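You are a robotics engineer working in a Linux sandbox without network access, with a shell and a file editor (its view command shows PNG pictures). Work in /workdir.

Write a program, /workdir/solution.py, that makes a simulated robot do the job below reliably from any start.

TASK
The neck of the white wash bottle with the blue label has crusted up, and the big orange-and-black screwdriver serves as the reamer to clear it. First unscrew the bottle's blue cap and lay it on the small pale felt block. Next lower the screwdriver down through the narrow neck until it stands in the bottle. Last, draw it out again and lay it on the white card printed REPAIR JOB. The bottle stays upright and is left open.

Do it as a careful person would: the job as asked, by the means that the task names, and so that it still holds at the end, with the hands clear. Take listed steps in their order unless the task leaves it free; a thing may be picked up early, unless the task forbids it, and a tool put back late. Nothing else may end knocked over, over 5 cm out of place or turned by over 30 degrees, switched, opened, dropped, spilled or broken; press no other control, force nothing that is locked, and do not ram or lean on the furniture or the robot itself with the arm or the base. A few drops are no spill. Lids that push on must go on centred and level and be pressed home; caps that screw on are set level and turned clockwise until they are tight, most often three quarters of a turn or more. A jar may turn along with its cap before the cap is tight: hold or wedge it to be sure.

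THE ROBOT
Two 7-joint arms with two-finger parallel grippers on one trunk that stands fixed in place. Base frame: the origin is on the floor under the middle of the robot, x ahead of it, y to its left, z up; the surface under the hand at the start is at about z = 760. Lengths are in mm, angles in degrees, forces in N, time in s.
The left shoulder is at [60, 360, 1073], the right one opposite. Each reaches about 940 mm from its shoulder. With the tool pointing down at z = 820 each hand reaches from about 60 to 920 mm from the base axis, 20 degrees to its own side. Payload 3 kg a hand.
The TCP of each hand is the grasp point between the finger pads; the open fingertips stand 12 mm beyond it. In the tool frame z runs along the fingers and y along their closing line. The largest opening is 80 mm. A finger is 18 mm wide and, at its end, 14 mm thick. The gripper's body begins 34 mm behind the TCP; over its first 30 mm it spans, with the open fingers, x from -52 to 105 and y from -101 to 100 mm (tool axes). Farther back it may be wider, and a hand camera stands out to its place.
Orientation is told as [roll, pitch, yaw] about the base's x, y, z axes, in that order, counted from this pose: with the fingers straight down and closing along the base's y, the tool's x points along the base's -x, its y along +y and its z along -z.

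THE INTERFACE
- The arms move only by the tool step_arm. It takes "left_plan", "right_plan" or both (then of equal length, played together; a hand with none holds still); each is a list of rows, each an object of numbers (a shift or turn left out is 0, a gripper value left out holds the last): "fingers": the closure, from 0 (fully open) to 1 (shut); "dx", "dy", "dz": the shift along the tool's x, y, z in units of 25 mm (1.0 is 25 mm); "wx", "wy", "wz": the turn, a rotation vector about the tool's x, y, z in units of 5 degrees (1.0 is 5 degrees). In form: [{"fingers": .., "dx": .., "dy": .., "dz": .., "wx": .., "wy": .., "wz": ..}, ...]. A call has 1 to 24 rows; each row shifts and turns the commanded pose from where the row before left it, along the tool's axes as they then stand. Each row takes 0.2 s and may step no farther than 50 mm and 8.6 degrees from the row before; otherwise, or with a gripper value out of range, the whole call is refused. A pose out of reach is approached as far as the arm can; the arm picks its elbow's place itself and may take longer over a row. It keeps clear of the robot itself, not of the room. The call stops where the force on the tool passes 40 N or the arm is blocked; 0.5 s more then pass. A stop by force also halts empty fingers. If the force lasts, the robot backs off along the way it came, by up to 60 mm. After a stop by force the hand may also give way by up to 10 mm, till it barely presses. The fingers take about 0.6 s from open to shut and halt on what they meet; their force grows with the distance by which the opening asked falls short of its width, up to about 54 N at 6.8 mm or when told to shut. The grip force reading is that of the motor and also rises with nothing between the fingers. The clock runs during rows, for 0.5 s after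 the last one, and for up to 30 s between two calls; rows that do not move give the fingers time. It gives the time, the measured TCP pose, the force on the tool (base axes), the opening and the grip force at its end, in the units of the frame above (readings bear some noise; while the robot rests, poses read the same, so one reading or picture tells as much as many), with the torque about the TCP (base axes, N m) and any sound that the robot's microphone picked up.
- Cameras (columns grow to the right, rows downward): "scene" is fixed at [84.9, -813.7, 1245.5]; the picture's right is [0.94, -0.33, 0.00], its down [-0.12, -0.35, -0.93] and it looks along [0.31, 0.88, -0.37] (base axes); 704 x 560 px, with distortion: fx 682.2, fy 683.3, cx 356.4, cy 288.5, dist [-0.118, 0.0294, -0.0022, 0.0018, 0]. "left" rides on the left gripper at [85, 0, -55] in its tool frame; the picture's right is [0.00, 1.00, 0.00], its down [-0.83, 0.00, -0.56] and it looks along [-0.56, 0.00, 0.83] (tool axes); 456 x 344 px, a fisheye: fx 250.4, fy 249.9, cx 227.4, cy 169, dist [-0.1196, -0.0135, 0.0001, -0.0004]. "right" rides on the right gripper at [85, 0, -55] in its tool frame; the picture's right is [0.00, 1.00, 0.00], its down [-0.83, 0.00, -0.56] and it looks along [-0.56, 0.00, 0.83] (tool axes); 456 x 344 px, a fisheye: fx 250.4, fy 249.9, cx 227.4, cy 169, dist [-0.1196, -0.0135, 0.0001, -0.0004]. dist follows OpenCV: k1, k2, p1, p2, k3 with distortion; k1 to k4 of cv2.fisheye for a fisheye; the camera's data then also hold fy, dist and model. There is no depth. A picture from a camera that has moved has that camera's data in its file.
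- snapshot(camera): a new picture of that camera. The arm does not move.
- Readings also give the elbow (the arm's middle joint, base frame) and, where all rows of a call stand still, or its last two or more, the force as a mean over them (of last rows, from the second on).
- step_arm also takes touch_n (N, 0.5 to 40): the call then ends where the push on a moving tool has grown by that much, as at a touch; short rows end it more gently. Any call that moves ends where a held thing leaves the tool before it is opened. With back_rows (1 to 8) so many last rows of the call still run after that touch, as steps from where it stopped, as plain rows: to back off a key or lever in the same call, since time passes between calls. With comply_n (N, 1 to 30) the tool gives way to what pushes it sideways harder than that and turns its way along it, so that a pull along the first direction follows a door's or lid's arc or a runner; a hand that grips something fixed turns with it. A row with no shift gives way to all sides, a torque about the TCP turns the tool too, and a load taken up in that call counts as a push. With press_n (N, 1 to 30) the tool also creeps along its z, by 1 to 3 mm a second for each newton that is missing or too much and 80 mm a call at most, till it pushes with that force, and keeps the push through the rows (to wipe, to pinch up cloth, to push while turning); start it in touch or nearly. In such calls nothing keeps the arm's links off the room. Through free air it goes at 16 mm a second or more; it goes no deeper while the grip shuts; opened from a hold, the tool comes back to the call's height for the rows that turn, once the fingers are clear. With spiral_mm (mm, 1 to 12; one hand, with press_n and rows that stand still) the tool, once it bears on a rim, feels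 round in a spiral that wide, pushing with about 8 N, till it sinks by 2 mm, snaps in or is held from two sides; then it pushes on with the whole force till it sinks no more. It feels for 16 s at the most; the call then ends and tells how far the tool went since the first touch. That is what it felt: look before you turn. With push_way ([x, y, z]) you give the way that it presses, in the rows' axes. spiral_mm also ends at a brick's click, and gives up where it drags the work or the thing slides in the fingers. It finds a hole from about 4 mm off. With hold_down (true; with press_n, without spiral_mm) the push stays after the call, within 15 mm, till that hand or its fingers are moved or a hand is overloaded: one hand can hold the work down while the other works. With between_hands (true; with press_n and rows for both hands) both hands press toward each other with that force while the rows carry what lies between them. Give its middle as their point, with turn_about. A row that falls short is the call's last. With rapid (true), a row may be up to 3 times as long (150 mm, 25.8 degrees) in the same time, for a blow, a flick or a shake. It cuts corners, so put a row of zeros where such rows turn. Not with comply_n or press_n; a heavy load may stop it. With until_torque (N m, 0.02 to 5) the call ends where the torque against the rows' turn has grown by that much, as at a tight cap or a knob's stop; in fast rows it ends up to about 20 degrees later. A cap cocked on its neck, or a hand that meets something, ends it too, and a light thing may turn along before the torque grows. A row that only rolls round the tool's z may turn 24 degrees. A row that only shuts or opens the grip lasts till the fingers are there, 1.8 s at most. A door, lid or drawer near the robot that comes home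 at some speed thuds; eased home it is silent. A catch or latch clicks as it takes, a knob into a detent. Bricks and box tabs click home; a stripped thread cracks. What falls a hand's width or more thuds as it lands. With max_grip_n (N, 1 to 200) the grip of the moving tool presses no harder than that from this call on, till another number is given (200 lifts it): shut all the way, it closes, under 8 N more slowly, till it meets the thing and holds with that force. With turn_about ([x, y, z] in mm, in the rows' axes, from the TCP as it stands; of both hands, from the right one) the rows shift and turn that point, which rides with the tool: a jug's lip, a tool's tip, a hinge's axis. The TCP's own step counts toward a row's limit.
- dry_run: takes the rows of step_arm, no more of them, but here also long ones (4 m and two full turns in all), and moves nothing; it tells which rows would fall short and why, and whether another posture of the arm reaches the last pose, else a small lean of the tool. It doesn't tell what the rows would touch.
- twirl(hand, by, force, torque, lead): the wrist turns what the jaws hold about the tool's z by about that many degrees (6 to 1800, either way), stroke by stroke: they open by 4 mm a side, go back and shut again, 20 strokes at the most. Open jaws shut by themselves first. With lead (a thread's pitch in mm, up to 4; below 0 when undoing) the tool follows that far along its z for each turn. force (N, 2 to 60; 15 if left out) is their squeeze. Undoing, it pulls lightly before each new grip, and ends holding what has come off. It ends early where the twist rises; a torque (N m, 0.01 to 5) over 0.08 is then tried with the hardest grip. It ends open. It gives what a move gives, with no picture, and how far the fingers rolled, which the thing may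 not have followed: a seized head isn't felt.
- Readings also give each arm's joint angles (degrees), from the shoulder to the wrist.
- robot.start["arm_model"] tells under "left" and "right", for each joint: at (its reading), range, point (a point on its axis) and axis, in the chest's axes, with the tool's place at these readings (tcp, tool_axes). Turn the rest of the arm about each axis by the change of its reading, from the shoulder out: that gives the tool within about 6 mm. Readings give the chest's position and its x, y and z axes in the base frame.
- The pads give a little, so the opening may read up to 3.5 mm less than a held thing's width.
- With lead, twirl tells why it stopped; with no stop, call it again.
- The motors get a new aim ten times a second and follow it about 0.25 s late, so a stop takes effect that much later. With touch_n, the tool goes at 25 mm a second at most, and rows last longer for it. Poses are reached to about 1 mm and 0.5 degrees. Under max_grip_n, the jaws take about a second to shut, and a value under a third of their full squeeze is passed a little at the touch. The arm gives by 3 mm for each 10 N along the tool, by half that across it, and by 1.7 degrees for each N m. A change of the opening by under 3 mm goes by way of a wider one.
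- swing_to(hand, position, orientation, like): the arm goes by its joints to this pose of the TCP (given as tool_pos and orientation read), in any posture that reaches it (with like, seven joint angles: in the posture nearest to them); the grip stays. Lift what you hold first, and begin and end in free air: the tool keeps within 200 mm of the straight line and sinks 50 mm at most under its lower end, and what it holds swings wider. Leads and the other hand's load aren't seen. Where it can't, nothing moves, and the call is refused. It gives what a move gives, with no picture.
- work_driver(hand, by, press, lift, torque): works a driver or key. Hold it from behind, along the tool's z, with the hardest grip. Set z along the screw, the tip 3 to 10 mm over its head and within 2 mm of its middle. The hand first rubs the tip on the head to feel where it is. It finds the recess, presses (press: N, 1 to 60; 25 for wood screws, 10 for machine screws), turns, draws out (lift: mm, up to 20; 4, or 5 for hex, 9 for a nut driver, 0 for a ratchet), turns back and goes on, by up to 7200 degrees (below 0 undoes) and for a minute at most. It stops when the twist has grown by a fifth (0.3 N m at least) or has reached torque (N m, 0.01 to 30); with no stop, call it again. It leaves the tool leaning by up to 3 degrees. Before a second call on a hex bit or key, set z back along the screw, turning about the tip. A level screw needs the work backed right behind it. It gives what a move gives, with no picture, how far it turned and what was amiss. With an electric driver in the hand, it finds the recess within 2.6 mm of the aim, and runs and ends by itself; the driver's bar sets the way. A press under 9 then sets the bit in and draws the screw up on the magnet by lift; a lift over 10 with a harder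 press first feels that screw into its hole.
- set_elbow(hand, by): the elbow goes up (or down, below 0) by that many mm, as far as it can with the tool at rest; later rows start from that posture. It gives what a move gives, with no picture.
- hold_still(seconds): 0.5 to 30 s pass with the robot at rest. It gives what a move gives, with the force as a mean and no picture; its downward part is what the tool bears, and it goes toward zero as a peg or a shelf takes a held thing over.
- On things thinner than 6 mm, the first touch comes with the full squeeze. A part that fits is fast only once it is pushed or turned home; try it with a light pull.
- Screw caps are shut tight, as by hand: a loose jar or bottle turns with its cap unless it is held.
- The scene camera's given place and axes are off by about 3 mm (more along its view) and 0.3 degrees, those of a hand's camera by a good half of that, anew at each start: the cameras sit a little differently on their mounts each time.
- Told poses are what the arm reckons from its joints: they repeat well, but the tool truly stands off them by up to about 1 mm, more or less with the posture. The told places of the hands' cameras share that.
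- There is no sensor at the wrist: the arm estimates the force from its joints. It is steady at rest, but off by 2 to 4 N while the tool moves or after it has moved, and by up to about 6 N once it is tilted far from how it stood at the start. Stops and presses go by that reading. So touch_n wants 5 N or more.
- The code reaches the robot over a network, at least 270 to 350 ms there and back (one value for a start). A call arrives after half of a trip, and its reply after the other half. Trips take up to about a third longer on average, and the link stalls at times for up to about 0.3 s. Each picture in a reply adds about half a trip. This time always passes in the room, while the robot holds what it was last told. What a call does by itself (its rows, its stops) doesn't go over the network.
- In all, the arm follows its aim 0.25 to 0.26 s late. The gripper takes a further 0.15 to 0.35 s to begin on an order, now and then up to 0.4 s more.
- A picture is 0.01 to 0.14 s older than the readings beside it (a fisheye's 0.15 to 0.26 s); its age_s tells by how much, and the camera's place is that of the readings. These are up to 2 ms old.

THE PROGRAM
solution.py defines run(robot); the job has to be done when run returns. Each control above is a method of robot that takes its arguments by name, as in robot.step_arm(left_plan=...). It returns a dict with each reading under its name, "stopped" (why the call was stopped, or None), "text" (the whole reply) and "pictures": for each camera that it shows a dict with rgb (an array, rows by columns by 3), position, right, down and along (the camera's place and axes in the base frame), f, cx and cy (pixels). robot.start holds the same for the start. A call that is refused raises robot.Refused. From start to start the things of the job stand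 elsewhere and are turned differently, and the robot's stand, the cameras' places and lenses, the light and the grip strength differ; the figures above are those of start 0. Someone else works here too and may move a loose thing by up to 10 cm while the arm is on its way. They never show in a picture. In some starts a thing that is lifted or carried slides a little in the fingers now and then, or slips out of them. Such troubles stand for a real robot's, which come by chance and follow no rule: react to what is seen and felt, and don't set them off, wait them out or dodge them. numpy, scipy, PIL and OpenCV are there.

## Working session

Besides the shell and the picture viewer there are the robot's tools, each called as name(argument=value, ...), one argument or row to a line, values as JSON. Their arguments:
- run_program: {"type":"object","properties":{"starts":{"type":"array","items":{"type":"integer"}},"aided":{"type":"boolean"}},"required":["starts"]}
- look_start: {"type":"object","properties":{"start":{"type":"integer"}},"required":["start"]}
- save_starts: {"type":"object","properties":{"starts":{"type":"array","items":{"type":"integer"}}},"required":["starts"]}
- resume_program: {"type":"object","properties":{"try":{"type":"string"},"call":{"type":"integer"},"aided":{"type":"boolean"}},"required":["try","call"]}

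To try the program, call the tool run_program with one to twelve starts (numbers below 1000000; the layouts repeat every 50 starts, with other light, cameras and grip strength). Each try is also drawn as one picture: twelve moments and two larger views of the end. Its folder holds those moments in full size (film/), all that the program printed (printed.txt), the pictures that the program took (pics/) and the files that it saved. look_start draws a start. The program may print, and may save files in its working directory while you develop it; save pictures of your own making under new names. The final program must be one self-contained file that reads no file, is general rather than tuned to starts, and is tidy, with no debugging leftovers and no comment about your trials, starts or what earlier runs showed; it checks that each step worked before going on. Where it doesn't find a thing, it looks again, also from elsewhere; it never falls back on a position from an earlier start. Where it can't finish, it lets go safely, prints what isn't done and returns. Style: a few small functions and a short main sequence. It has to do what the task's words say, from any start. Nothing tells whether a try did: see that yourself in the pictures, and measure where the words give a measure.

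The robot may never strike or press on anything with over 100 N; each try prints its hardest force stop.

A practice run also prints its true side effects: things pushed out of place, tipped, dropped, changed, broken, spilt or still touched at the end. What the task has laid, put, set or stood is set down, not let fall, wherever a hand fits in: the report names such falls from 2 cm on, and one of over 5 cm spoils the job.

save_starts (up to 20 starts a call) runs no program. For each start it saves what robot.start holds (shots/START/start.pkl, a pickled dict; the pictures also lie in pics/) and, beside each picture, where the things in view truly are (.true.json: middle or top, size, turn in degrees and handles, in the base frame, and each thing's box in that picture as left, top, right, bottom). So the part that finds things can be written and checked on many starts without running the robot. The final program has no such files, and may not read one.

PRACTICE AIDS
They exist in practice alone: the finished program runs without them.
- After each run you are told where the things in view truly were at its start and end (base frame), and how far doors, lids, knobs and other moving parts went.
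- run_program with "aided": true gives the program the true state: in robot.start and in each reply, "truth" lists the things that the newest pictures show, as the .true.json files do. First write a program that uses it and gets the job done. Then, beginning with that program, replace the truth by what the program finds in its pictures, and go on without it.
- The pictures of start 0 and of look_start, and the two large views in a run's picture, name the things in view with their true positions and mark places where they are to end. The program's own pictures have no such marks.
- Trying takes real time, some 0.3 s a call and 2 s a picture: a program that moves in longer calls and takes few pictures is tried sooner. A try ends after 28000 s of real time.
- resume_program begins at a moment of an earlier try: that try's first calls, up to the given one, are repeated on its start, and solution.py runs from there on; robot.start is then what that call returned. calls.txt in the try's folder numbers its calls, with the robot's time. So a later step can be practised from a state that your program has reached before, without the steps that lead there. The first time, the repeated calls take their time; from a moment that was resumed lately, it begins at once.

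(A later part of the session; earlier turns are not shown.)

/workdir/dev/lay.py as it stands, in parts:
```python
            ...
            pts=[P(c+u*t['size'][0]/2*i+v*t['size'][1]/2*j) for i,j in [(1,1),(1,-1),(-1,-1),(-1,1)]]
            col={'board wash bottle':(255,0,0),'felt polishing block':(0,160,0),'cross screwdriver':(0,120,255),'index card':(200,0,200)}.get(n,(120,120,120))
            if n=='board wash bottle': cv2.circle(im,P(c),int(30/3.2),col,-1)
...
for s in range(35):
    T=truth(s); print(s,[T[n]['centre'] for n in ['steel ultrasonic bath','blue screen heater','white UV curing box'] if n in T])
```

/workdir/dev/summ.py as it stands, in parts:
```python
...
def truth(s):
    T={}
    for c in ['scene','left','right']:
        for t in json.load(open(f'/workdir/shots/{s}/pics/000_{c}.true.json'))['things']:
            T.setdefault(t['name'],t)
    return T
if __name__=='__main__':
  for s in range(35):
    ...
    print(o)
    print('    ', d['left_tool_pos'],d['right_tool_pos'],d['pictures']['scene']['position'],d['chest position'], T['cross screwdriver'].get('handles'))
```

View /workdir/dev/m.png

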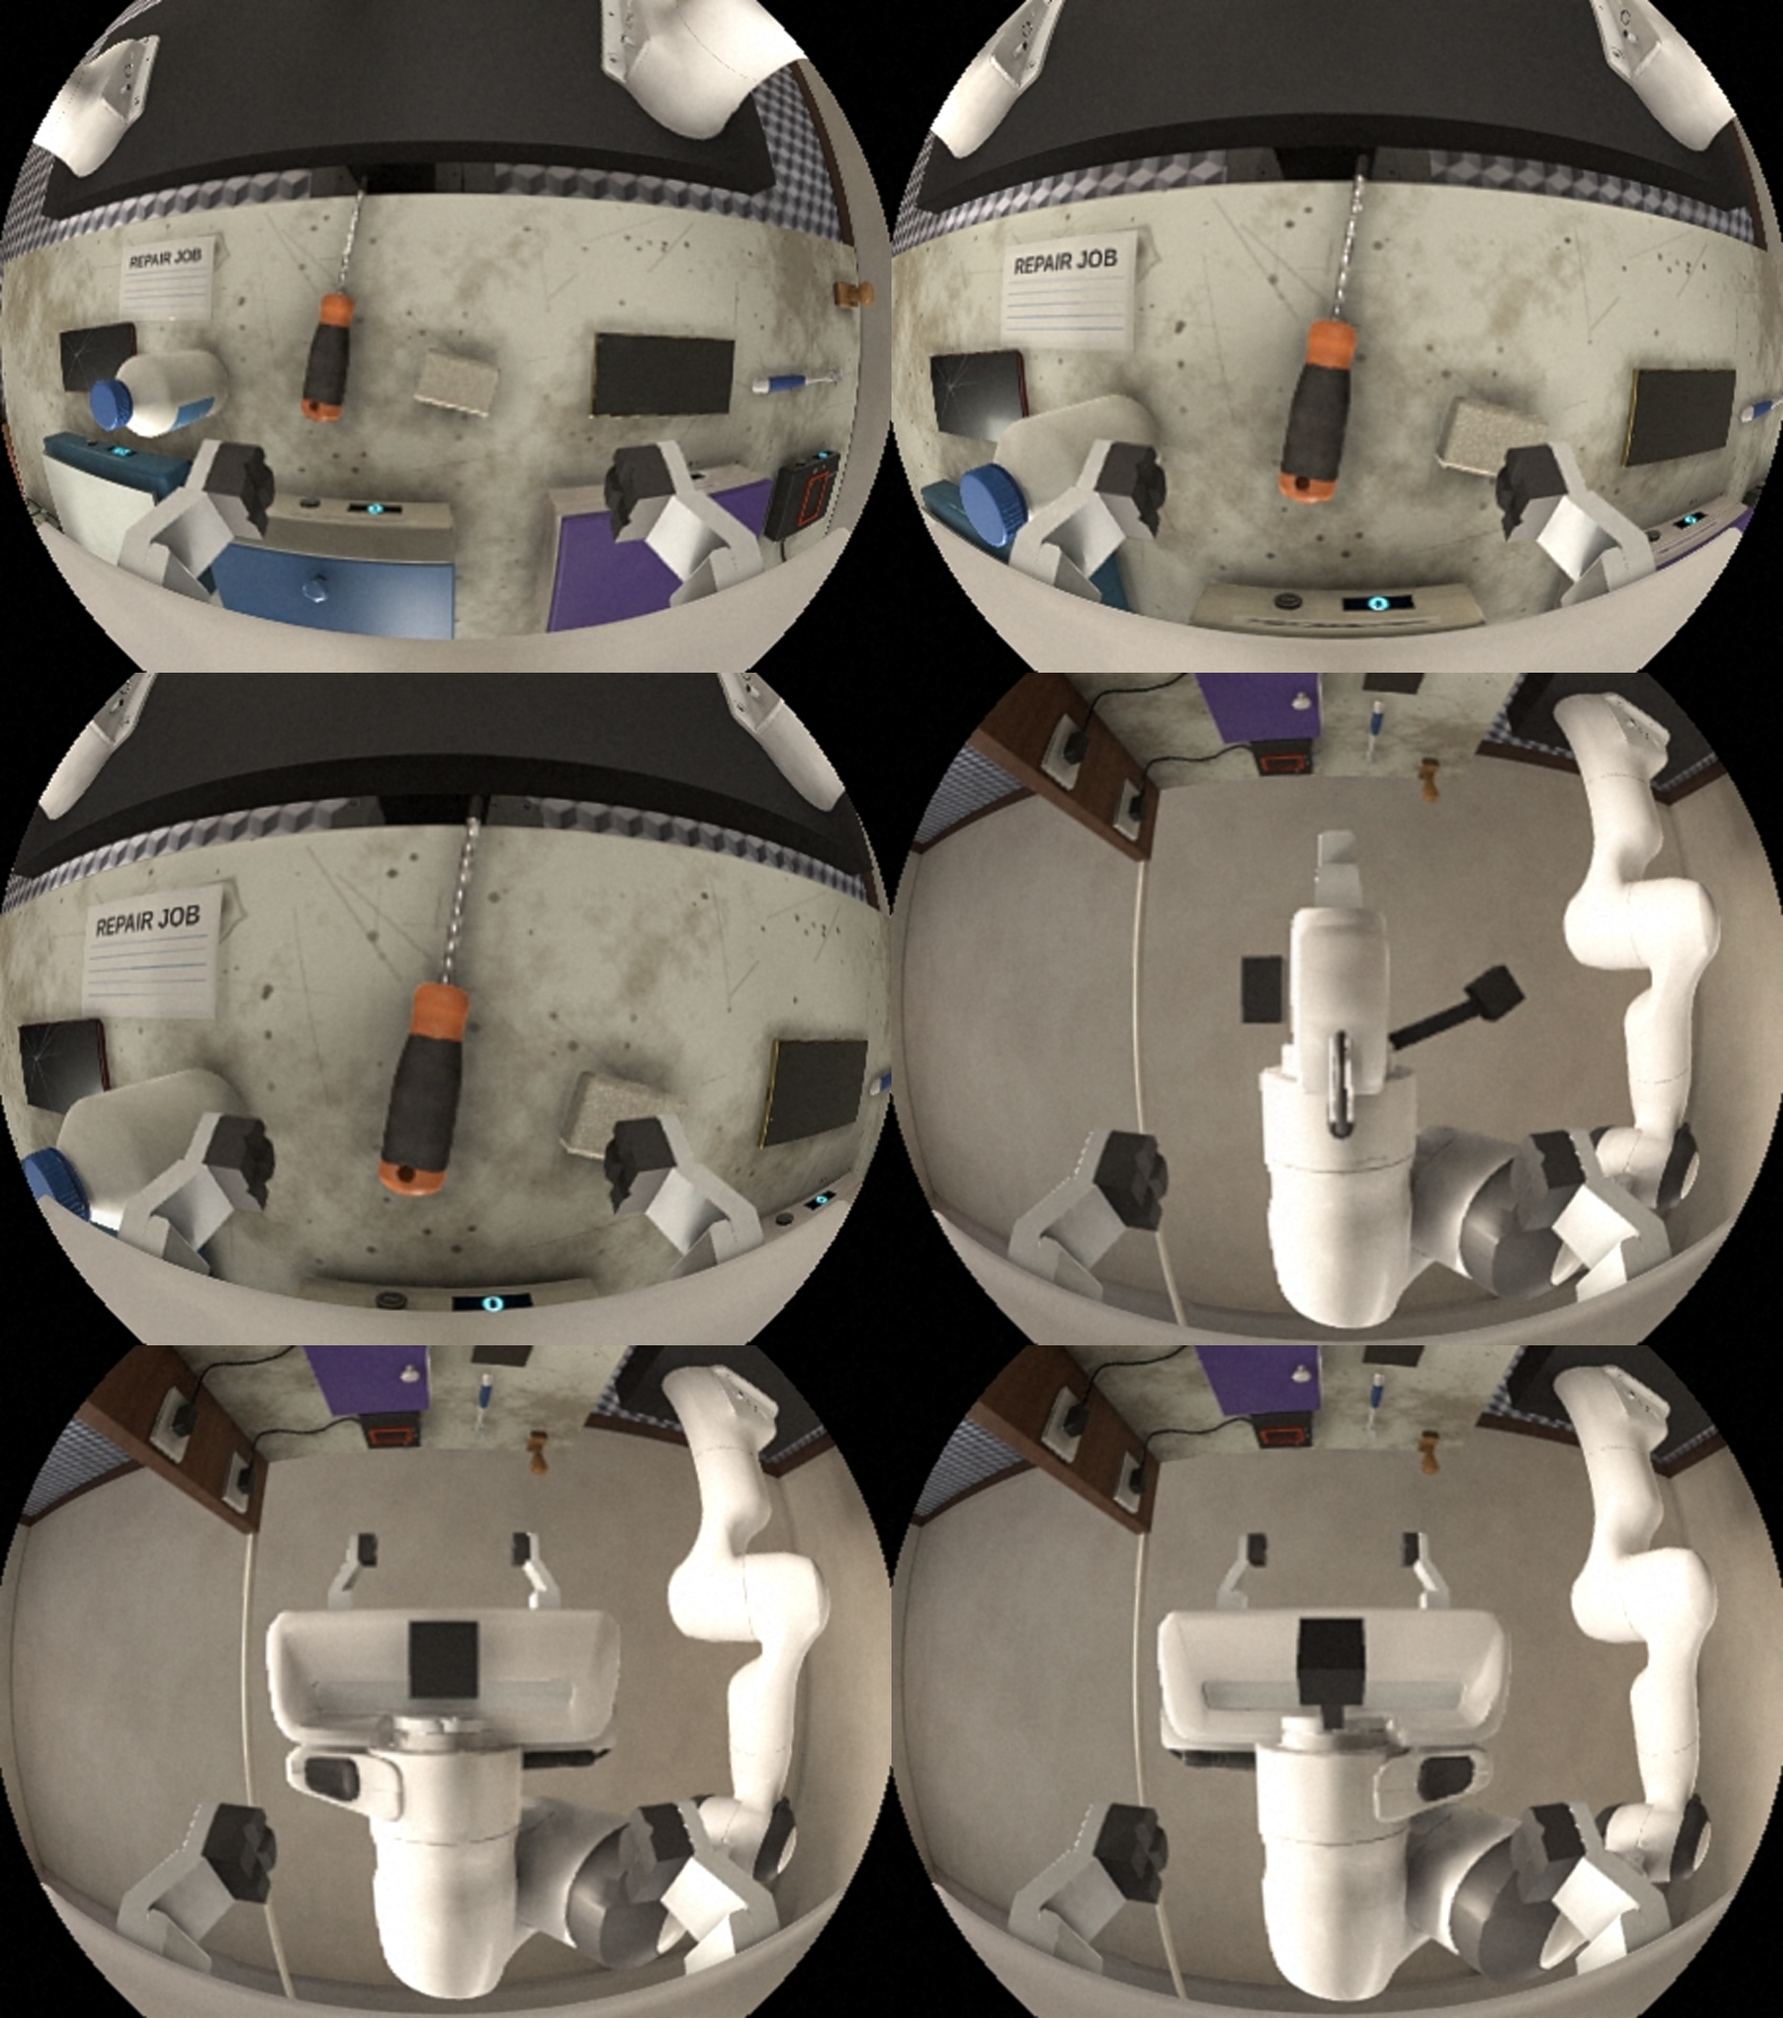

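```bash
cd /workdir; cat > dev/vis.py <<'E'
import numpy as np, cv2, pickle
from scipy.spatial.transform import Rotation as Rot
R0=np.diag([-1.,1,-1])
def rot(o): return Rot.from_euler('xyz',o,degrees=True).as_matrix()@R0
def project(pic,P):
    d=np.asarray(P,float)-pic['position']
    x,y,z=d@pic['right'],d@pic['down'],d@pic['along']; k=pic['dist']
    if pic['model']=='fisheye':
        r=np.hypot(x,y)+1e-9; t=np.arctan2(r,z); t2=t*t
        s=t*(1+t2*(k[0]+t2*(k[1]+t2*(k[2]+t2*k[3]))))/r; u,v=x*s,y*s; bad=t>1.2
    else:
        x,y=x/z,y/z; r2=x*x+y*y; s=1+r2*(k[0]+r2*(k[1]+r2*k[4]))
        u=x*s+2*k[2]*x*y+k[3]*(r2+2*x*x); v=y*s+k[2]*(r2+2*y*y)+2*k[3]*x*y; bad=(z<=0)|(r2>1)
    return np.where(bad[...,None],-99,np.stack([u*pic['f']+pic['cx'],v*pic['fy']+pic['cy']],-1))
def plane(pic,o,u,v,ur,vr,res=0.25,grid=10):
    a=np.arange(ur[0],ur[1],res);b=np.arange(vr[0],vr[1],res)
    P=np.array(o)+a[None,:,None]*np.array(u)+b[:,None,None]*np.array(v)
    m=project(pic,P).astype(np.float32)
    im=cv2.remap(pic['rgb'],m[...,0],m[...,1],cv2.INTER_CUBIC)
    if grid:
        ov=im.copy()
        for g in range(int(np.ceil(ur[0]/grid))*grid,int(ur[1]),grid):
            x=int((g-ur[0])/res); cv2.line(ov,(x,0),(x,im.shape[0]),(255,0,0) if g==0 else (0,255,0),1)
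            if g%(2*grid)==0: cv2.putText(im,str(g),(x+1,12),0,.4,(255,255,0));cv2.putText(ov,str(g),(x+1,12),0,.4,(255,255,0))
        for g in range(int(np.ceil(vr[0]/grid))*grid,int(vr[1]),grid):
            y=int((g-vr[0])/res); cv2.line(ov,(0,y),(im.shape[1],y),(255,0,0) if g==0 else (0,255,0),1)
            cv2.putText(im,str(g),(1,y-1),0,.4,(255,255,0));cv2.putText(ov,str(g),(1,y-1),0,.4,(255,255,0))
        im=cv2.addWeighted(im,.7,ov,.3,0)
    return im
def mosaic(ims,cols,fn):
    h=max(i.shape[0] for i in ims);w=max(i.shape[1] for i in ims)
    ims=[np.pad(i if i.ndim==3 else np.dstack([i]*3),((0,h-i.shape[0]+2),(0,w-i.shape[1]+2),(0,0))) for i in ims]
    while len(ims)%cols: ims.append(ims[0]*0)
    cv2.imwrite(fn,np.vstack([np.hstack(ims[i:i+cols]) for i in range(0,len(ims),cols)]).astype(np.uint8)[...,::-1])
E
python3 -c "
import sys; sys.path.insert(0,'dev')
from vis import *
S=pickle.load(open('runs/004_start0/shots.pkl','rb'))
ims=[]
s=S[3];p=s['now']['left_tool_pos'];R=rot(s['now']['left_orientation'])
ims.append(plane(s['pic'],p,R[:,0],-R[:,2],(-80,130),(-20,200),.33))
s=S[4];p=s['now']['left_tool_pos'];R=rot(s['now']['left_orientation'])
ims.append(plane(s['pic'],p,R[:,1],-R[:,2],(-110,110),(-20,200),.33))
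a=np.radians(171);u=np.array([np.cos(a),np.sin(a),0]);v=np.array([-u[1],u[0],0])
ims.append(plane(S[2]['pic'],[305,18,775],u,v,(-110,110),(-40,40),.33))
d=pickle.load(open('shots/9/start.pkl','rb'))['pictures']['scene']
c=np.array([398,203,760.]);w=c-d['position'];u=np.array([w[1],-w[0],0]);u/=np.linalg.norm(u)
ims.append(plane(d,c,u,[0,0,-1],(-50,50),(-180,10),.33))
mosaic(ims,2,'dev/m.png')
"
```

```text
(no output)
```

View /workdir/dev/m.png

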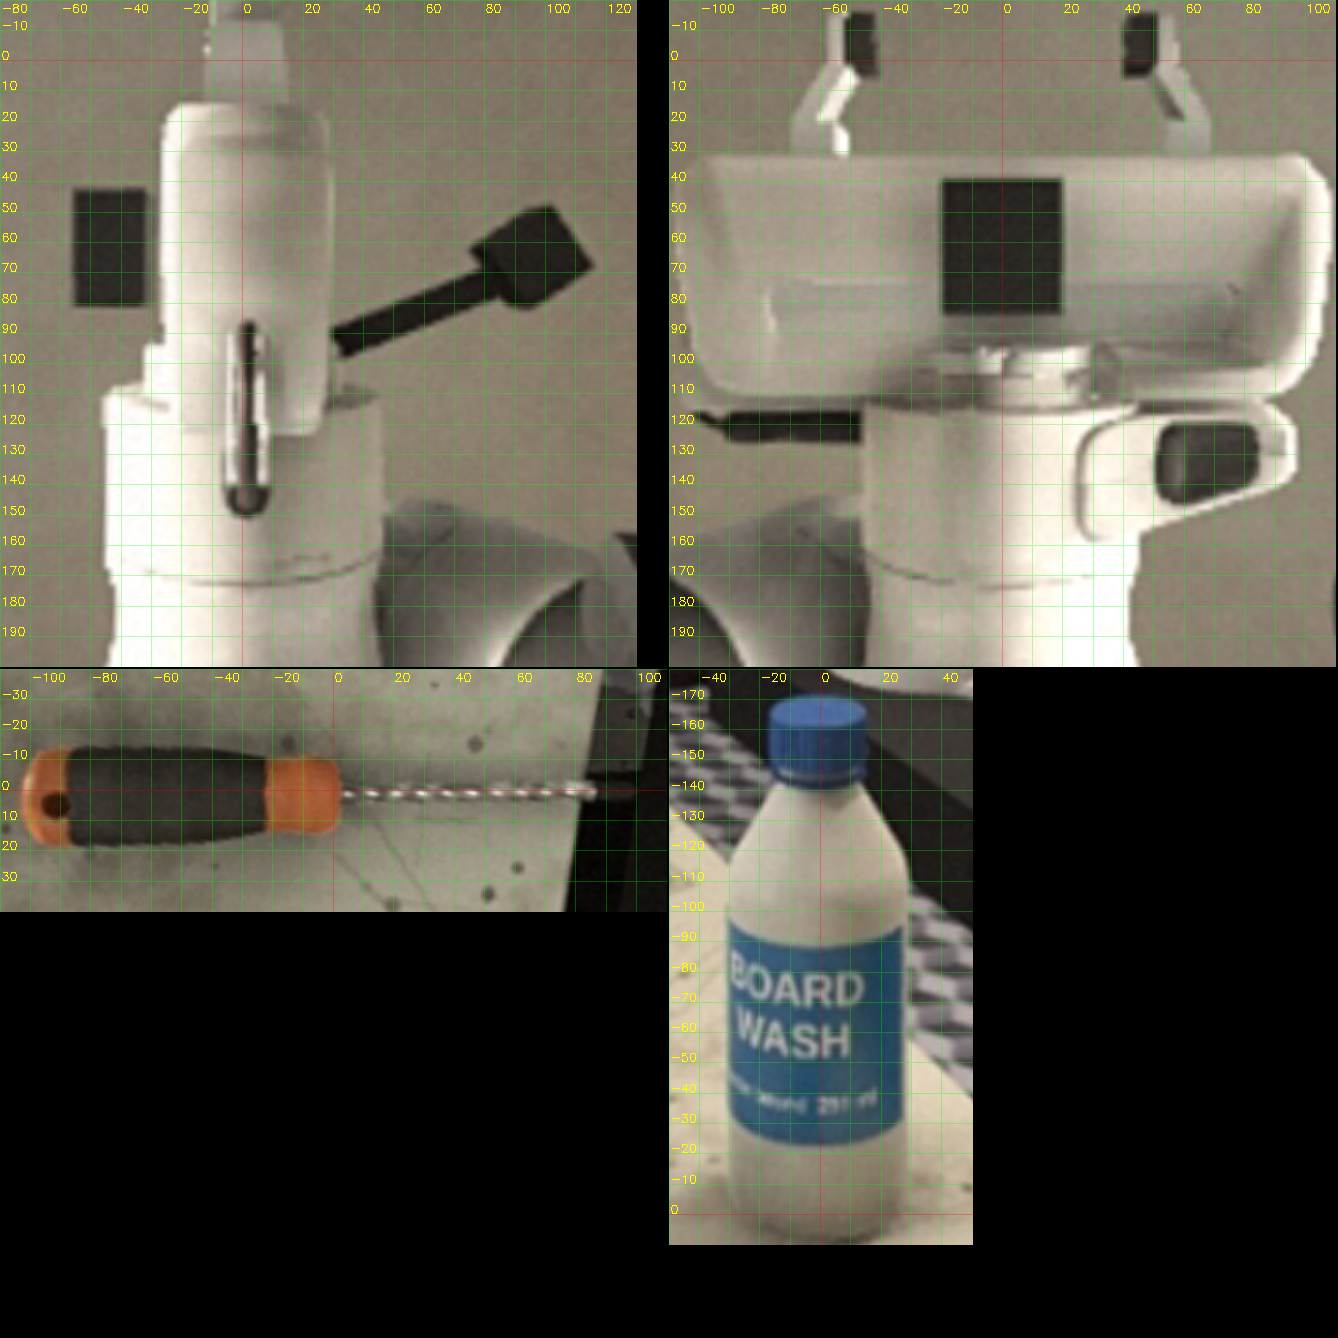

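```bash
cd /workdir; cat > dev/kin.py <<'E'
import numpy as np
from scipy.spatial.transform import Rotation as Rot
UP=np.array([0,0,1.])
TABLE=760.
def box_points(x,y,z,step=12):
    g=[np.linspace(a,b,int(np.ceil((b-a)/step))+1) for a,b in (x,y,z)]
    P=np.stack(np.meshgrid(*g),-1).reshape(-1,3)
    return P[((P==P.min(0))|(P==P.max(0))).any(1)]
def hand_balls(opening):
    """rows of x,y,z,r in tool frame"""
    h=opening/2
    parts=[(box_points((-12,12),(-93,93),(-104,-42),14),8),(box_points((-49,-33),(-13,13),(-77,-47)),3),
      (np.array([[92,0,-65.]]),21),(np.linspace([30,0,-93],[80,0,-72],5),7),
      (np.linspace([0,0,-135],[0,0,-215],4),50),(np.array([[0,75,-133],[0,50,-135.]]),26),(np.linspace([0,-50,-122],[0,-95,-122],3),12)]
    return np.vstack([np.c_[p,np.full(len(p),r)] for p,r in parts])
def finger_balls(opening):
    h=opening/2; parts=[]
    for s in (-1,1):
        parts+=[box_points((-7,7),sorted((s*(h+2),s*(h+12))),(-8,10),10),box_points((-8,8),sorted((s*(h+14),s*(h+24))),(-32,-18),10)]
    P=np.vstack(parts); return np.c_[P,np.full(len(P),2.)]
class Arm:
    def __init__(s,start,h):
        m=start['arm_model'][h]; c=np.array(start['chest position'])
        s.at=np.array(m['at']);s.lo,s.hi=np.array(m['range']).T
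        s.pt=np.array(m['point'])+c;s.ax=np.array(m['axis']);s.ax/=np.linalg.norm(s.ax,axis=1)[:,None]
        s.tcp=np.array(m['tcp'])+c;s.R=np.array(m['tool_axes']).T
    def fk(s,q):
        q=np.atleast_2d(q);R=np.tile(np.eye(3),(len(q),1,1));t=np.zeros((len(q),3));pts=[];axs=[]
        for i in range(7):
            p=R@s.pt[i]+t;pts.append(p);axs.append(R@s.ax[i])
            R=R@Rot.from_rotvec(np.radians(q[:,i]-s.at[i])[:,None]*s.ax[i]).as_matrix();t=p-R@s.pt[i]
        return R@s.tcp+t,R@s.R,np.stack(pts,1),np.stack(axs,1)
    def ik(s,q,p,R,n=30):
        q=np.array(q,float)
        for _ in range(n):
            p0,R0,pts,axs=s.fk(q)
            e=np.c_[(p-p0)/300,Rot.from_matrix(R@R0.transpose(0,2,1)).as_rotvec()]
            J=np.concatenate([np.cross(axs,p0[:,None]-pts)/300,axs],2)
            d=(J@np.linalg.solve(J.transpose(0,2,1)@J+1e-3*np.eye(6),e[...,None]))[...,0]
            d/=np.maximum(1,np.abs(d).max(1)/.4)[:,None]
            q=np.clip(q+np.degrees(d),s.lo,s.hi)
        return q,np.linalg.norm(e,axis=1)*300
    def balls(s,q):
        p,R,pts,axs=s.fk(q);sh,el,wr=pts[:,1],pts[:,3],pts[:,5]
        fore=axs[:,4]*np.sign(np.sum(axs[:,4]*(wr-el),1))[:,None]
        B=[(sh-UP*z,r) for z,r in ((0,80),(100,70),(200,70),(290,100))]+[(sh+(pts[:,2]-sh)*f,65) for f in (.35,.7)]+[(el+axs[:,3]*k,62) for k in (-50,50)]
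        B+=[(wr-fore*d+axs[:,5]*k,r) for d,k,r in ((300,0,60),(230,0,58),(160,55,42),(90,80,40),(0,75,55),(0,0,56))]
        B+=[((wr+p-R[:,:,2]*207)/2,54)]
        return np.stack([np.c_[c,np.full(len(c),r)] for c,r in B],1)
E
python3 -c "
import sys; sys.path.insert(0,'dev')
from vis import *; from kin import *
ims=[]
for s in (1,11,6,10):
  d=pickle.load(open(f'shots/{s}/start.pkl','rb'));pic=d['pictures']['scene'];im=pic['rgb'].copy()
  for h in ('left','right'):
    a=Arm(d,h);q=d[h+'_joint angles'];p,R,_,_=a.fk(q);H=hand_balls(80);H=H[H[:,3]>10];H[:,:3]=H[:,:3]@R[0].T+p[0]
    for b in np.vstack([a.balls(q)[0],H]):
        u=project(pic,b[:3]);cv2.circle(im,tuple(u.astype(int).tolist()),int(b[3]*pic['f']/np.linalg.norm(b[:3]-pic['position'])),(255,0,0) if h=='left' else (0,200,0),1)
  ims.append(im)
mosaic(ims,2,'dev/m.png')
S=pickle.load(open('runs/004_start0/shots.pkl','rb'));d=pickle.load(open('shots/0/start.pkl','rb'))
for s in S:
  for h in ('left','right'):
    p,R,_,_=Arm(d,h).fk(s['now'][h+'_joint angles']);print(h,np.round(p[0]-s['now'][h+'_tool_pos'],1),end=' ')
  print()
"
```

```text
left [0.4 0.2 0.3] right [-0.4  0.1 -0.3] 
left [-0.5 -0.2 -0.1] right [-0.5 -0.1 -0.3] 
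left [ 0.2 -0.1 -0. ] right [-0.4 -0.  -0.3] 
left [ 0.  -0.3 -0.5] right [ 0.  -0.1 -0.4] 
left [ 0.2 -0.5  0.2] right [ 0.1 -0.3 -0.6] 
left [-0.2 -0.2 -0.5] right [ 0.1 -0.4 -0.6] 
left [-0.2 -0.2 -0.5] right [ 0.1 -0.4 -0.6] 
```

View /workdir/dev/m.png

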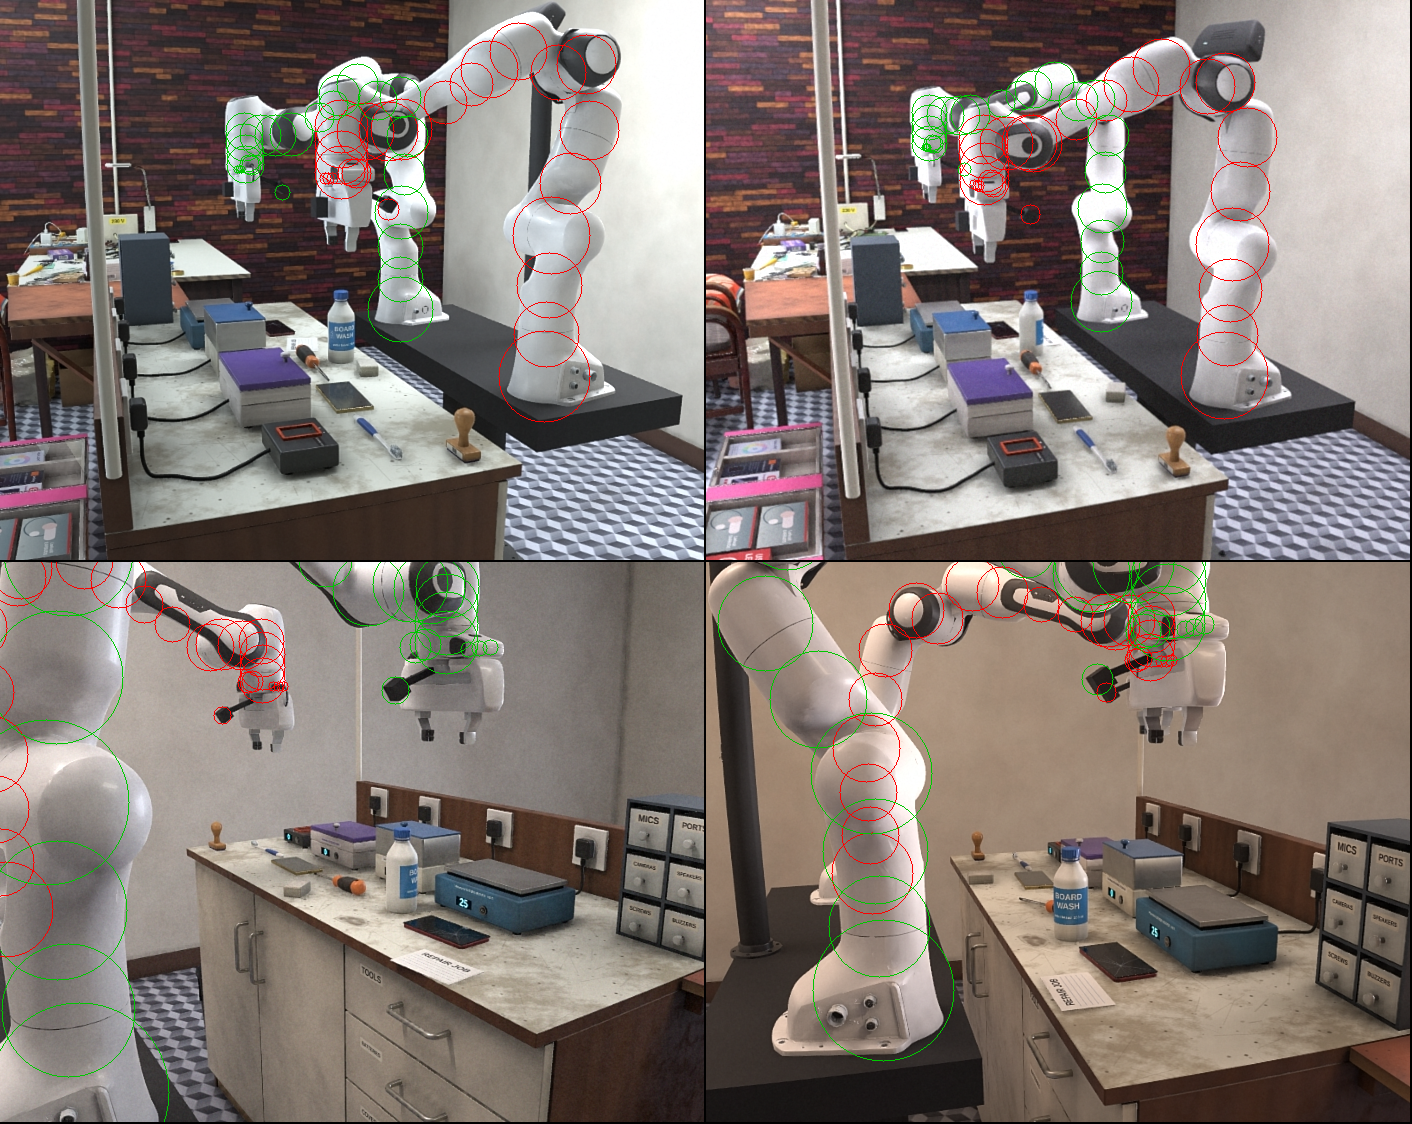

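```bash
cd /workdir; cat > dev/study.py <<'E'
import sys; sys.path.insert(0,'/workdir/dev')
from kin import *; from summ import truth
import pickle
def sd_box(P,c,half,yaw=0):
    d=P-c;a=np.radians(yaw);d=np.stack([d[...,0]*np.cos(a)+d[...,1]*np.sin(a),d[...,1]*np.cos(a)-d[...,0]*np.sin(a),d[...,2]],-1)
    q=np.abs(d)-half;return np.linalg.norm(np.maximum(q,0),axis=-1)+np.minimum(q.max(-1),0)
def sd_bottle(P,c):
    r=np.hypot(P[...,0]-c[0],P[...,1]-c[1]);z=P[...,2]-760
    prof=np.interp(z,[112,140],[30,16]);return np.hypot(np.maximum(r-prof,0)*np.where((z>112)&(z<145),.9,1),np.maximum(z-161,0))+np.minimum(r-prof,0)*(z<161)
def sd_driver(P,c,u):
    d=P-c;t=np.clip(d@u,-88,100);return np.linalg.norm(d-t[...,None]*u,axis=-1)-np.interp(t,[-45,-22,0,5],[17,13,13,3])
def layout(s):
    T=truth(s)
    for n,dy in (('steel ultrasonic bath',0),('blue screen heater',270),('white UV curing box',-270)):
        if n in T: X0,Y0=T[n]['centre'][0],T[n]['centre'][1]+dy
    return T,X0,Y0
def fixed(P,X0,Y0):
    return np.min([P[...,2]-760,sd_box(P,[X0,Y0,823],[56,90,63]),sd_box(P,[X0-35,Y0,880],[10,10,22]),sd_box(P,[X0,Y0-270,800],[78,116,42]),sd_box(P,[X0,Y0+270,800],[66,107,43]),sd_box(P,[X0-45,Y0+270,840],[10,10,20])],0)
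def frame(z,x):
    z=np.array(z,float);z/=np.linalg.norm(z);x=np.array(x,float);x-=z*(z@x);x/=np.linalg.norm(x);return np.c_[x,np.cross(z,x),z]
def put(H,p,R): return np.einsum('nij,kj->nki',R,H[:,:3])+p[:,None]
if __name__=='__main__':
  H=hand_balls(80);F=finger_balls(46)
  for s in range(35):
    T,X0,Y0=layout(s)
    b=np.array(T['board wash bottle']['centre']);sd=T['cross screwdriver'];c=np.array(sd['centre']);a=np.radians(sd['yaw']);u=np.array([np.cos(a),np.sin(a),0])
    k=T['felt polishing block']
    C=[(t,p,side) for t in range(-85,-5,5) for p in range(-20,55,5) for side in (1,-1)]
    P=np.array([c+u*t+UP*4 for t,p,_ in C]);R=np.array([frame(-UP*np.cos(np.radians(p))+u*np.sin(np.radians(p)),u*side) for t,p,side in C])
    def clear(Hh,own):
        W=put(Hh,P,R);d=np.minimum(np.minimum(fixed(W,X0,Y0)+(0 if own else 100*(W[...,2]<800)),sd_bottle(W,b)),sd_box(W,k['centre'],[30,20,28],k['yaw']))
        if own:d=np.minimum(d,sd_driver(W,c,u)+4)
        return (d-Hh[:,3]).min(1)
    d=np.minimum(clear(H,1),clear(F,0))
    o=np.argsort(-np.minimum(d,10)+np.array([abs(t+48)*.03+abs(p-20)*.02 for t,p,_ in C]))
    rel=b-c
    print(s,'bottle along/across',round(rel@u),round(np.cross(u,rel)[2]),'best',[(C[i],round(d[i],1)) for i in o[:1]],'max',round(d.max(),1),C[d.argmax()],'n>6',(d>6).sum())
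E
python3 dev/study.py
```

```text
0 bottle along/across -96 123 best [((-45, 0, 1), np.float64(11.9))] max 25.0 (-10, -20, -1) n>6 144
1 bottle along/across -40 76 best [((-60, 45, 1), np.float64(3.0))] max 3.0 (-85, 15, 1) n>6 0
2 bottle along/across -58 93 best [((-75, 50, 1), np.float64(3.0))] max 3.0 (-85, 35, 1) n>6 0
3 bottle along/across 6 72 best [((-50, 20, 1), np.float64(3.0))] max 3.0 (-85, -20, 1) n>6 0
4 bottle along/across -74 72 best [((-35, -20, 1), np.float64(3.0))] max 3.0 (-35, -20, 1) n>6 0
5 bottle along/across 109 -83 best [((-50, 20, 1), np.float64(9.8))] max 14.7 (-70, 0, 1) n>6 44
6 bottle along/across -225 -13 best [((-50, 20, 1), np.float64(3.0))] max 3.0 (-85, -20, 1) n>6 0
7 bottle along/across -149 83 best [((-65, 15, 1), np.float64(3.0))] max 3.0 (-85, -20, 1) n>6 0
8 bottle along/across 94 -210 best [((-50, 20, -1), np.float64(18.4))] max 29.7 (-10, -20, -1) n>6 370
9 bottle along/across 53 72 best [((-50, 20, 1), np.float64(3.0))] max 3.0 (-85, -20, 1) n>6 0
10 bottle along/across -156 77 best [((-50, 5, -1), np.float64(10.2))] max 29.7 (-10, -20, -1) n>6 207
11 bottle along/across -154 31 best [((-50, 15, 1), np.float64(3.0))] max 3.0 (-85, -20, 1) n>6 0
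12 bottle along/across -176 38 best [((-50, 20, 1), np.float64(3.0))] max 3.0 (-85, -20, 1) n>6 0
13 bottle along/across -3 259 best [((-50, 20, 1), np.float64(18.4))] max 25.0 (-80, 0, 1) n>6 246
14 bottle along/across -148 105 best [((-50, 20, 1), np.float64(3.0))] max 3.0 (-85, -20, 1) n>6 0
15 bottle along/across -137 97 best [((-45, 20, 1), np.float64(3.0))] max 3.0 (-85, -20, 1) n>6 0
16 bottle along/across -54 61 best [((-15, -20, 1), np.float64(3.0))] max 3.0 (-15, -20, 1) n>6 0
17 bottle along/across -158 74 best [((-50, 20, 1), np.float64(3.0))] max 3.0 (-65, -20, 1) n>6 0
18 bottle along/across -96 -91 best [((-45, 0, -1), np.float64(0.9))] max 0.9 (-45, 0, 1) n>6 0
19 bottle along/across 40 -85 best [((-40, 5, 1), np.float64(10.0))] max 15.9 (-85, 30, 1) n>6 144
20 bottle along/across 0 -117 best [((-50, 10, 1), np.float64(10.3))] max 13.0 (-60, 0, 1) n>6 64
21 bottle along/across -158 49 best [((-50, 20, 1), np.float64(3.0))] max 3.0 (-85, -20, 1) n>6 0
22 bottle along/across -189 3 best [((-50, 20, 1), np.float64(3.0))] max 3.0 (-85, -20, 1) n>6 0
23 bottle along/across 10 -88 best [((-50, 20, 1), np.float64(18.4))] max 25.0 (-85, 0, 1) n>6 208
24 bottle along/across 75 175 best [((-50, 20, 1), np.float64(18.4))] max 29.7 (-10, -20, -1) n>6 244
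25 bottle along/across 44 -105 best [((-50, 15, -1), np.float64(11.2))] max 14.0 (-60, 0, 1) n>6 53
26 bottle along/across -224 -24 best [((-85, 30, 1), np.float64(-9.6))] max -9.6 (-85, 30, 1) n>6 0
27 bottle along/across -107 131 best [((-45, 10, 1), np.float64(13.0))] max 13.9 (-50, 5, 1) n>6 184
28 bottle along/across -62 -90 best [((-15, -20, -1), np.float64(11.8))] max 16.8 (-10, -20, -1) n>6 14
29 bottle along/across -199 102 best [((-50, 20, 1), np.float64(3.0))] max 3.0 (-85, -20, 1) n>6 0
30 bottle along/across -86 82 best [((-40, -10, 1), np.float64(3.0))] max 3.0 (-45, -20, 1) n>6 0
31 bottle along/across 53 100 best [((-10, -10, -1), np.float64(-2.0))] max -2.0 (-10, -10, 1) n>6 0
32 bottle along/across 39 -111 best [((-10, 0, -1), np.float64(3.7))] max 3.7 (-10, 0, 1) n>6 0
33 bottle along/across -246 123 best [((-50, 20, 1), np.float64(3.0))] max 3.0 (-85, -20, 1) n>6 0
34 bottle along/across 85 99 best [((-45, 15, 1), np.float64(12.2))] max 29.0 (-10, 0, 1) n>6 145
```

```bash
cd /workdir; cat > dev/study2.py <<'E'
from study import *
import itertools
H=hand_balls(80)
def cands(c,u):
    C=np.array(list(itertools.product(range(-80,-10,8),range(-20,55,10),(1,-1),(-12,0,12),(-12,0,12))),float)
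    t,p,side,roll,off=C.T;v=np.cross(UP,u)
    R=np.array([Rot.from_rotvec(u*r,degrees=True).as_matrix()@frame(-UP*np.cos(np.radians(pp))+u*np.sin(np.radians(pp)),u*s) for pp,s,r in zip(p,side,roll)])
    P=c+u*t[:,None]+v*off[:,None]
    return C,P,R
def evaluate(c,u,b,k,X0,Y0):
    C,P,R=cands(c,u);d=np.zeros(len(C))
    for off in (0,12):
        m=np.abs(C[:,4])==off;F=finger_balls(46+2*off)
        low=(put(F,P[m],R[m])[...,2]-2).min(1);lift=np.maximum(762.5-low,0);P[m]+=UP*lift[:,None]
        def clear(Hh,own):
            W=put(Hh,P[m],R[m]);d=np.minimum(np.minimum(fixed(W,X0,Y0)+(0 if own else 100*(W[...,2]<800)),sd_bottle(W,b)),sd_box(W,k['centre'],[30,20,28],k['yaw']))
            if own:d=np.minimum(d,sd_driver(W,c,u)+4)
            return (d-Hh[:,3]).min(1)
        d[m]=np.minimum(clear(H,1),clear(F,0))-100*(lift>8)
    return C,d
if __name__=='__main__':
  for s in range(35):
    T,X0,Y0=layout(s)
    b=np.array(T['board wash bottle']['centre']);sd=T['cross screwdriver'];c=np.array(sd['centre']);a=np.radians(sd['yaw']);u=np.array([np.cos(a),np.sin(a),0])
    C,d=evaluate(c,u,b,T['felt polishing block'],X0,Y0)
    cost=-np.minimum(d,10)+abs(C[:,0]+48)*.03+abs(C[:,1]-20)*.02+abs(C[:,3])*.15+abs(C[:,4])*.1
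    i=cost.argmin();rel=b-c
    m=C[:,3]==0
    print(s,round(rel@u),round(np.cross(u,rel)[2]),'best',C[i],round(d[i],1),'max',round(d.max(),1),'noroll',round(d[m].max(),1),'nooff',round(d[C[:,4]==0].max(),1),'n>6',(d>6).sum())
E
python3 dev/study2.py
```

```text
0 -96 123 best [-32. -10.   1.   0.   0.] 10.1 max 31.8 noroll 18.9 nooff 31.8 n>6 96
1 -40 76 best [-64.  40.   1.   0.   0.] 3.0 max 3.0 noroll 3.0 nooff 3.0 n>6 0
2 -58 93 best [-16. -20.   1.   0.  12.] 7.1 max 7.1 noroll 7.1 nooff 3.0 n>6 2
3 6 72 best [-48.  20.   1.   0.  12.] 9.9 max 15.0 noroll 15.0 nooff 13.8 n>6 59
4 -74 72 best [-24. -20.   1.   0.  12.] 10.1 max 15.0 noroll 15.0 nooff 13.2 n>6 16
5 109 -83 best [-64.  10.   1.   0.   0.] 11.6 max 15.2 noroll 15.2 nooff 14.7 n>6 47
6 -225 -13 best [-48.  20.   1.   0.  12.] 13.3 max 15.0 noroll 15.0 nooff 13.8 n>6 66
7 -149 83 best [-80.   0.   1.   0.  12.] 12.8 max 12.8 noroll 12.8 nooff 10.9 n>6 10
8 94 -210 best [-48.  20.   1.   0.   0.] 15.7 max 31.8 noroll 24.9 nooff 31.8 n>6 405
9 53 72 best [-48.  20.   1.   0.  12.] 15.0 max 15.0 noroll 15.0 nooff 13.8 n>6 134
10 -156 77 best [-48.   0.   1.   0.   0.] 14.6 max 31.8 noroll 24.9 nooff 31.8 n>6 238
11 -154 31 best [-48.  10.   1.   0.  12.] 11.8 max 15.0 noroll 15.0 nooff 13.8 n>6 56
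12 -176 38 best [-48.  20.   1.   0.  12.] 11.6 max 15.0 noroll 15.0 nooff 13.8 n>6 90
13 -3 259 best [-48.  20.   1.   0.   0.] 15.7 max 29.7 noroll 21.0 nooff 29.7 n>6 210
14 -148 105 best [-48.  20.   1.   0.  12.] 15.0 max 15.0 noroll 15.0 nooff 13.8 n>6 95
15 -137 97 best [-48.  10.   1.   0.  12.] 15.0 max 15.0 noroll 15.0 nooff 13.8 n>6 122
16 -54 61 best [-16. -20.   1.   0.   0.] 3.0 max 3.0 noroll 3.0 nooff 3.0 n>6 0
17 -158 74 best [-24.   0.   1.   0.  12.] 13.4 max 15.0 noroll 15.0 nooff 13.8 n>6 32
18 -96 -91 best [-32.   0.  -1.   0. -12.] 9.9 max 9.9 noroll 9.9 nooff 8.7 n>6 26
19 40 -85 best [-80.  20.   1.   0.   0.] 10.2 max 21.5 noroll 14.0 nooff 21.5 n>6 108
20 0 -117 best [-56.   0.   1.   0.   0.] 9.0 max 19.6 noroll 9.6 nooff 19.6 n>6 74
21 -158 49 best [-72.   0.   1.   0.  12.] 11.1 max 11.9 noroll 11.9 nooff 9.2 n>6 8
22 -189 3 best [-16. -20.   1.   0.  12.] 9.0 max 9.0 noroll 9.0 nooff 3.0 n>6 5
23 10 -88 best [-48.  20.   1.   0.   0.] 15.7 max 27.4 noroll 21.0 nooff 27.4 n>6 208
24 75 175 best [-48.  20.   1.   0.   0.] 15.7 max 31.8 noroll 24.9 nooff 31.8 n>6 296
25 44 -105 best [-56.  10.   1.   0.   0.] 11.2 max 15.9 noroll 15.2 nooff 15.9 n>6 73
26 -224 -24 best [-80.  20.   1.   0.  12.] 1.1 max 1.1 noroll 1.1 nooff -0.6 n>6 0
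27 -107 131 best [-48.  10.   1.   0.   0.] 9.8 max 31.8 noroll 16.7 nooff 31.8 n>6 171
28 -62 -90 best [-16. -20.   1.   0.   0.] 10.8 max 11.6 noroll 11.6 nooff 10.8 n>6 6
29 -199 102 best [-16. -20.   1.   0.  12.] 10.2 max 10.2 noroll 10.2 nooff 3.0 n>6 12
30 -86 82 best [-40. -20.   1.   0.  12.] 10.7 max 15.0 noroll 15.0 nooff 13.8 n>6 28
31 53 100 best [-16.   0.   1.   0.  12.] 6.9 max 6.9 noroll 6.9 nooff 5.9 n>6 4
32 39 -111 best [-24.   0.   1.   0. -12.] 11.5 max 11.5 noroll 11.5 nooff 10.3 n>6 18
33 -246 123 best [-40. -20.   1.   0.  12.] 10.1 max 15.0 noroll 15.0 nooff 7.5 n>6 70
34 85 99 best [-48.  10.   1.   0.   0.] 18.8 max 31.8 noroll 24.9 nooff 31.8 n>6 183
```

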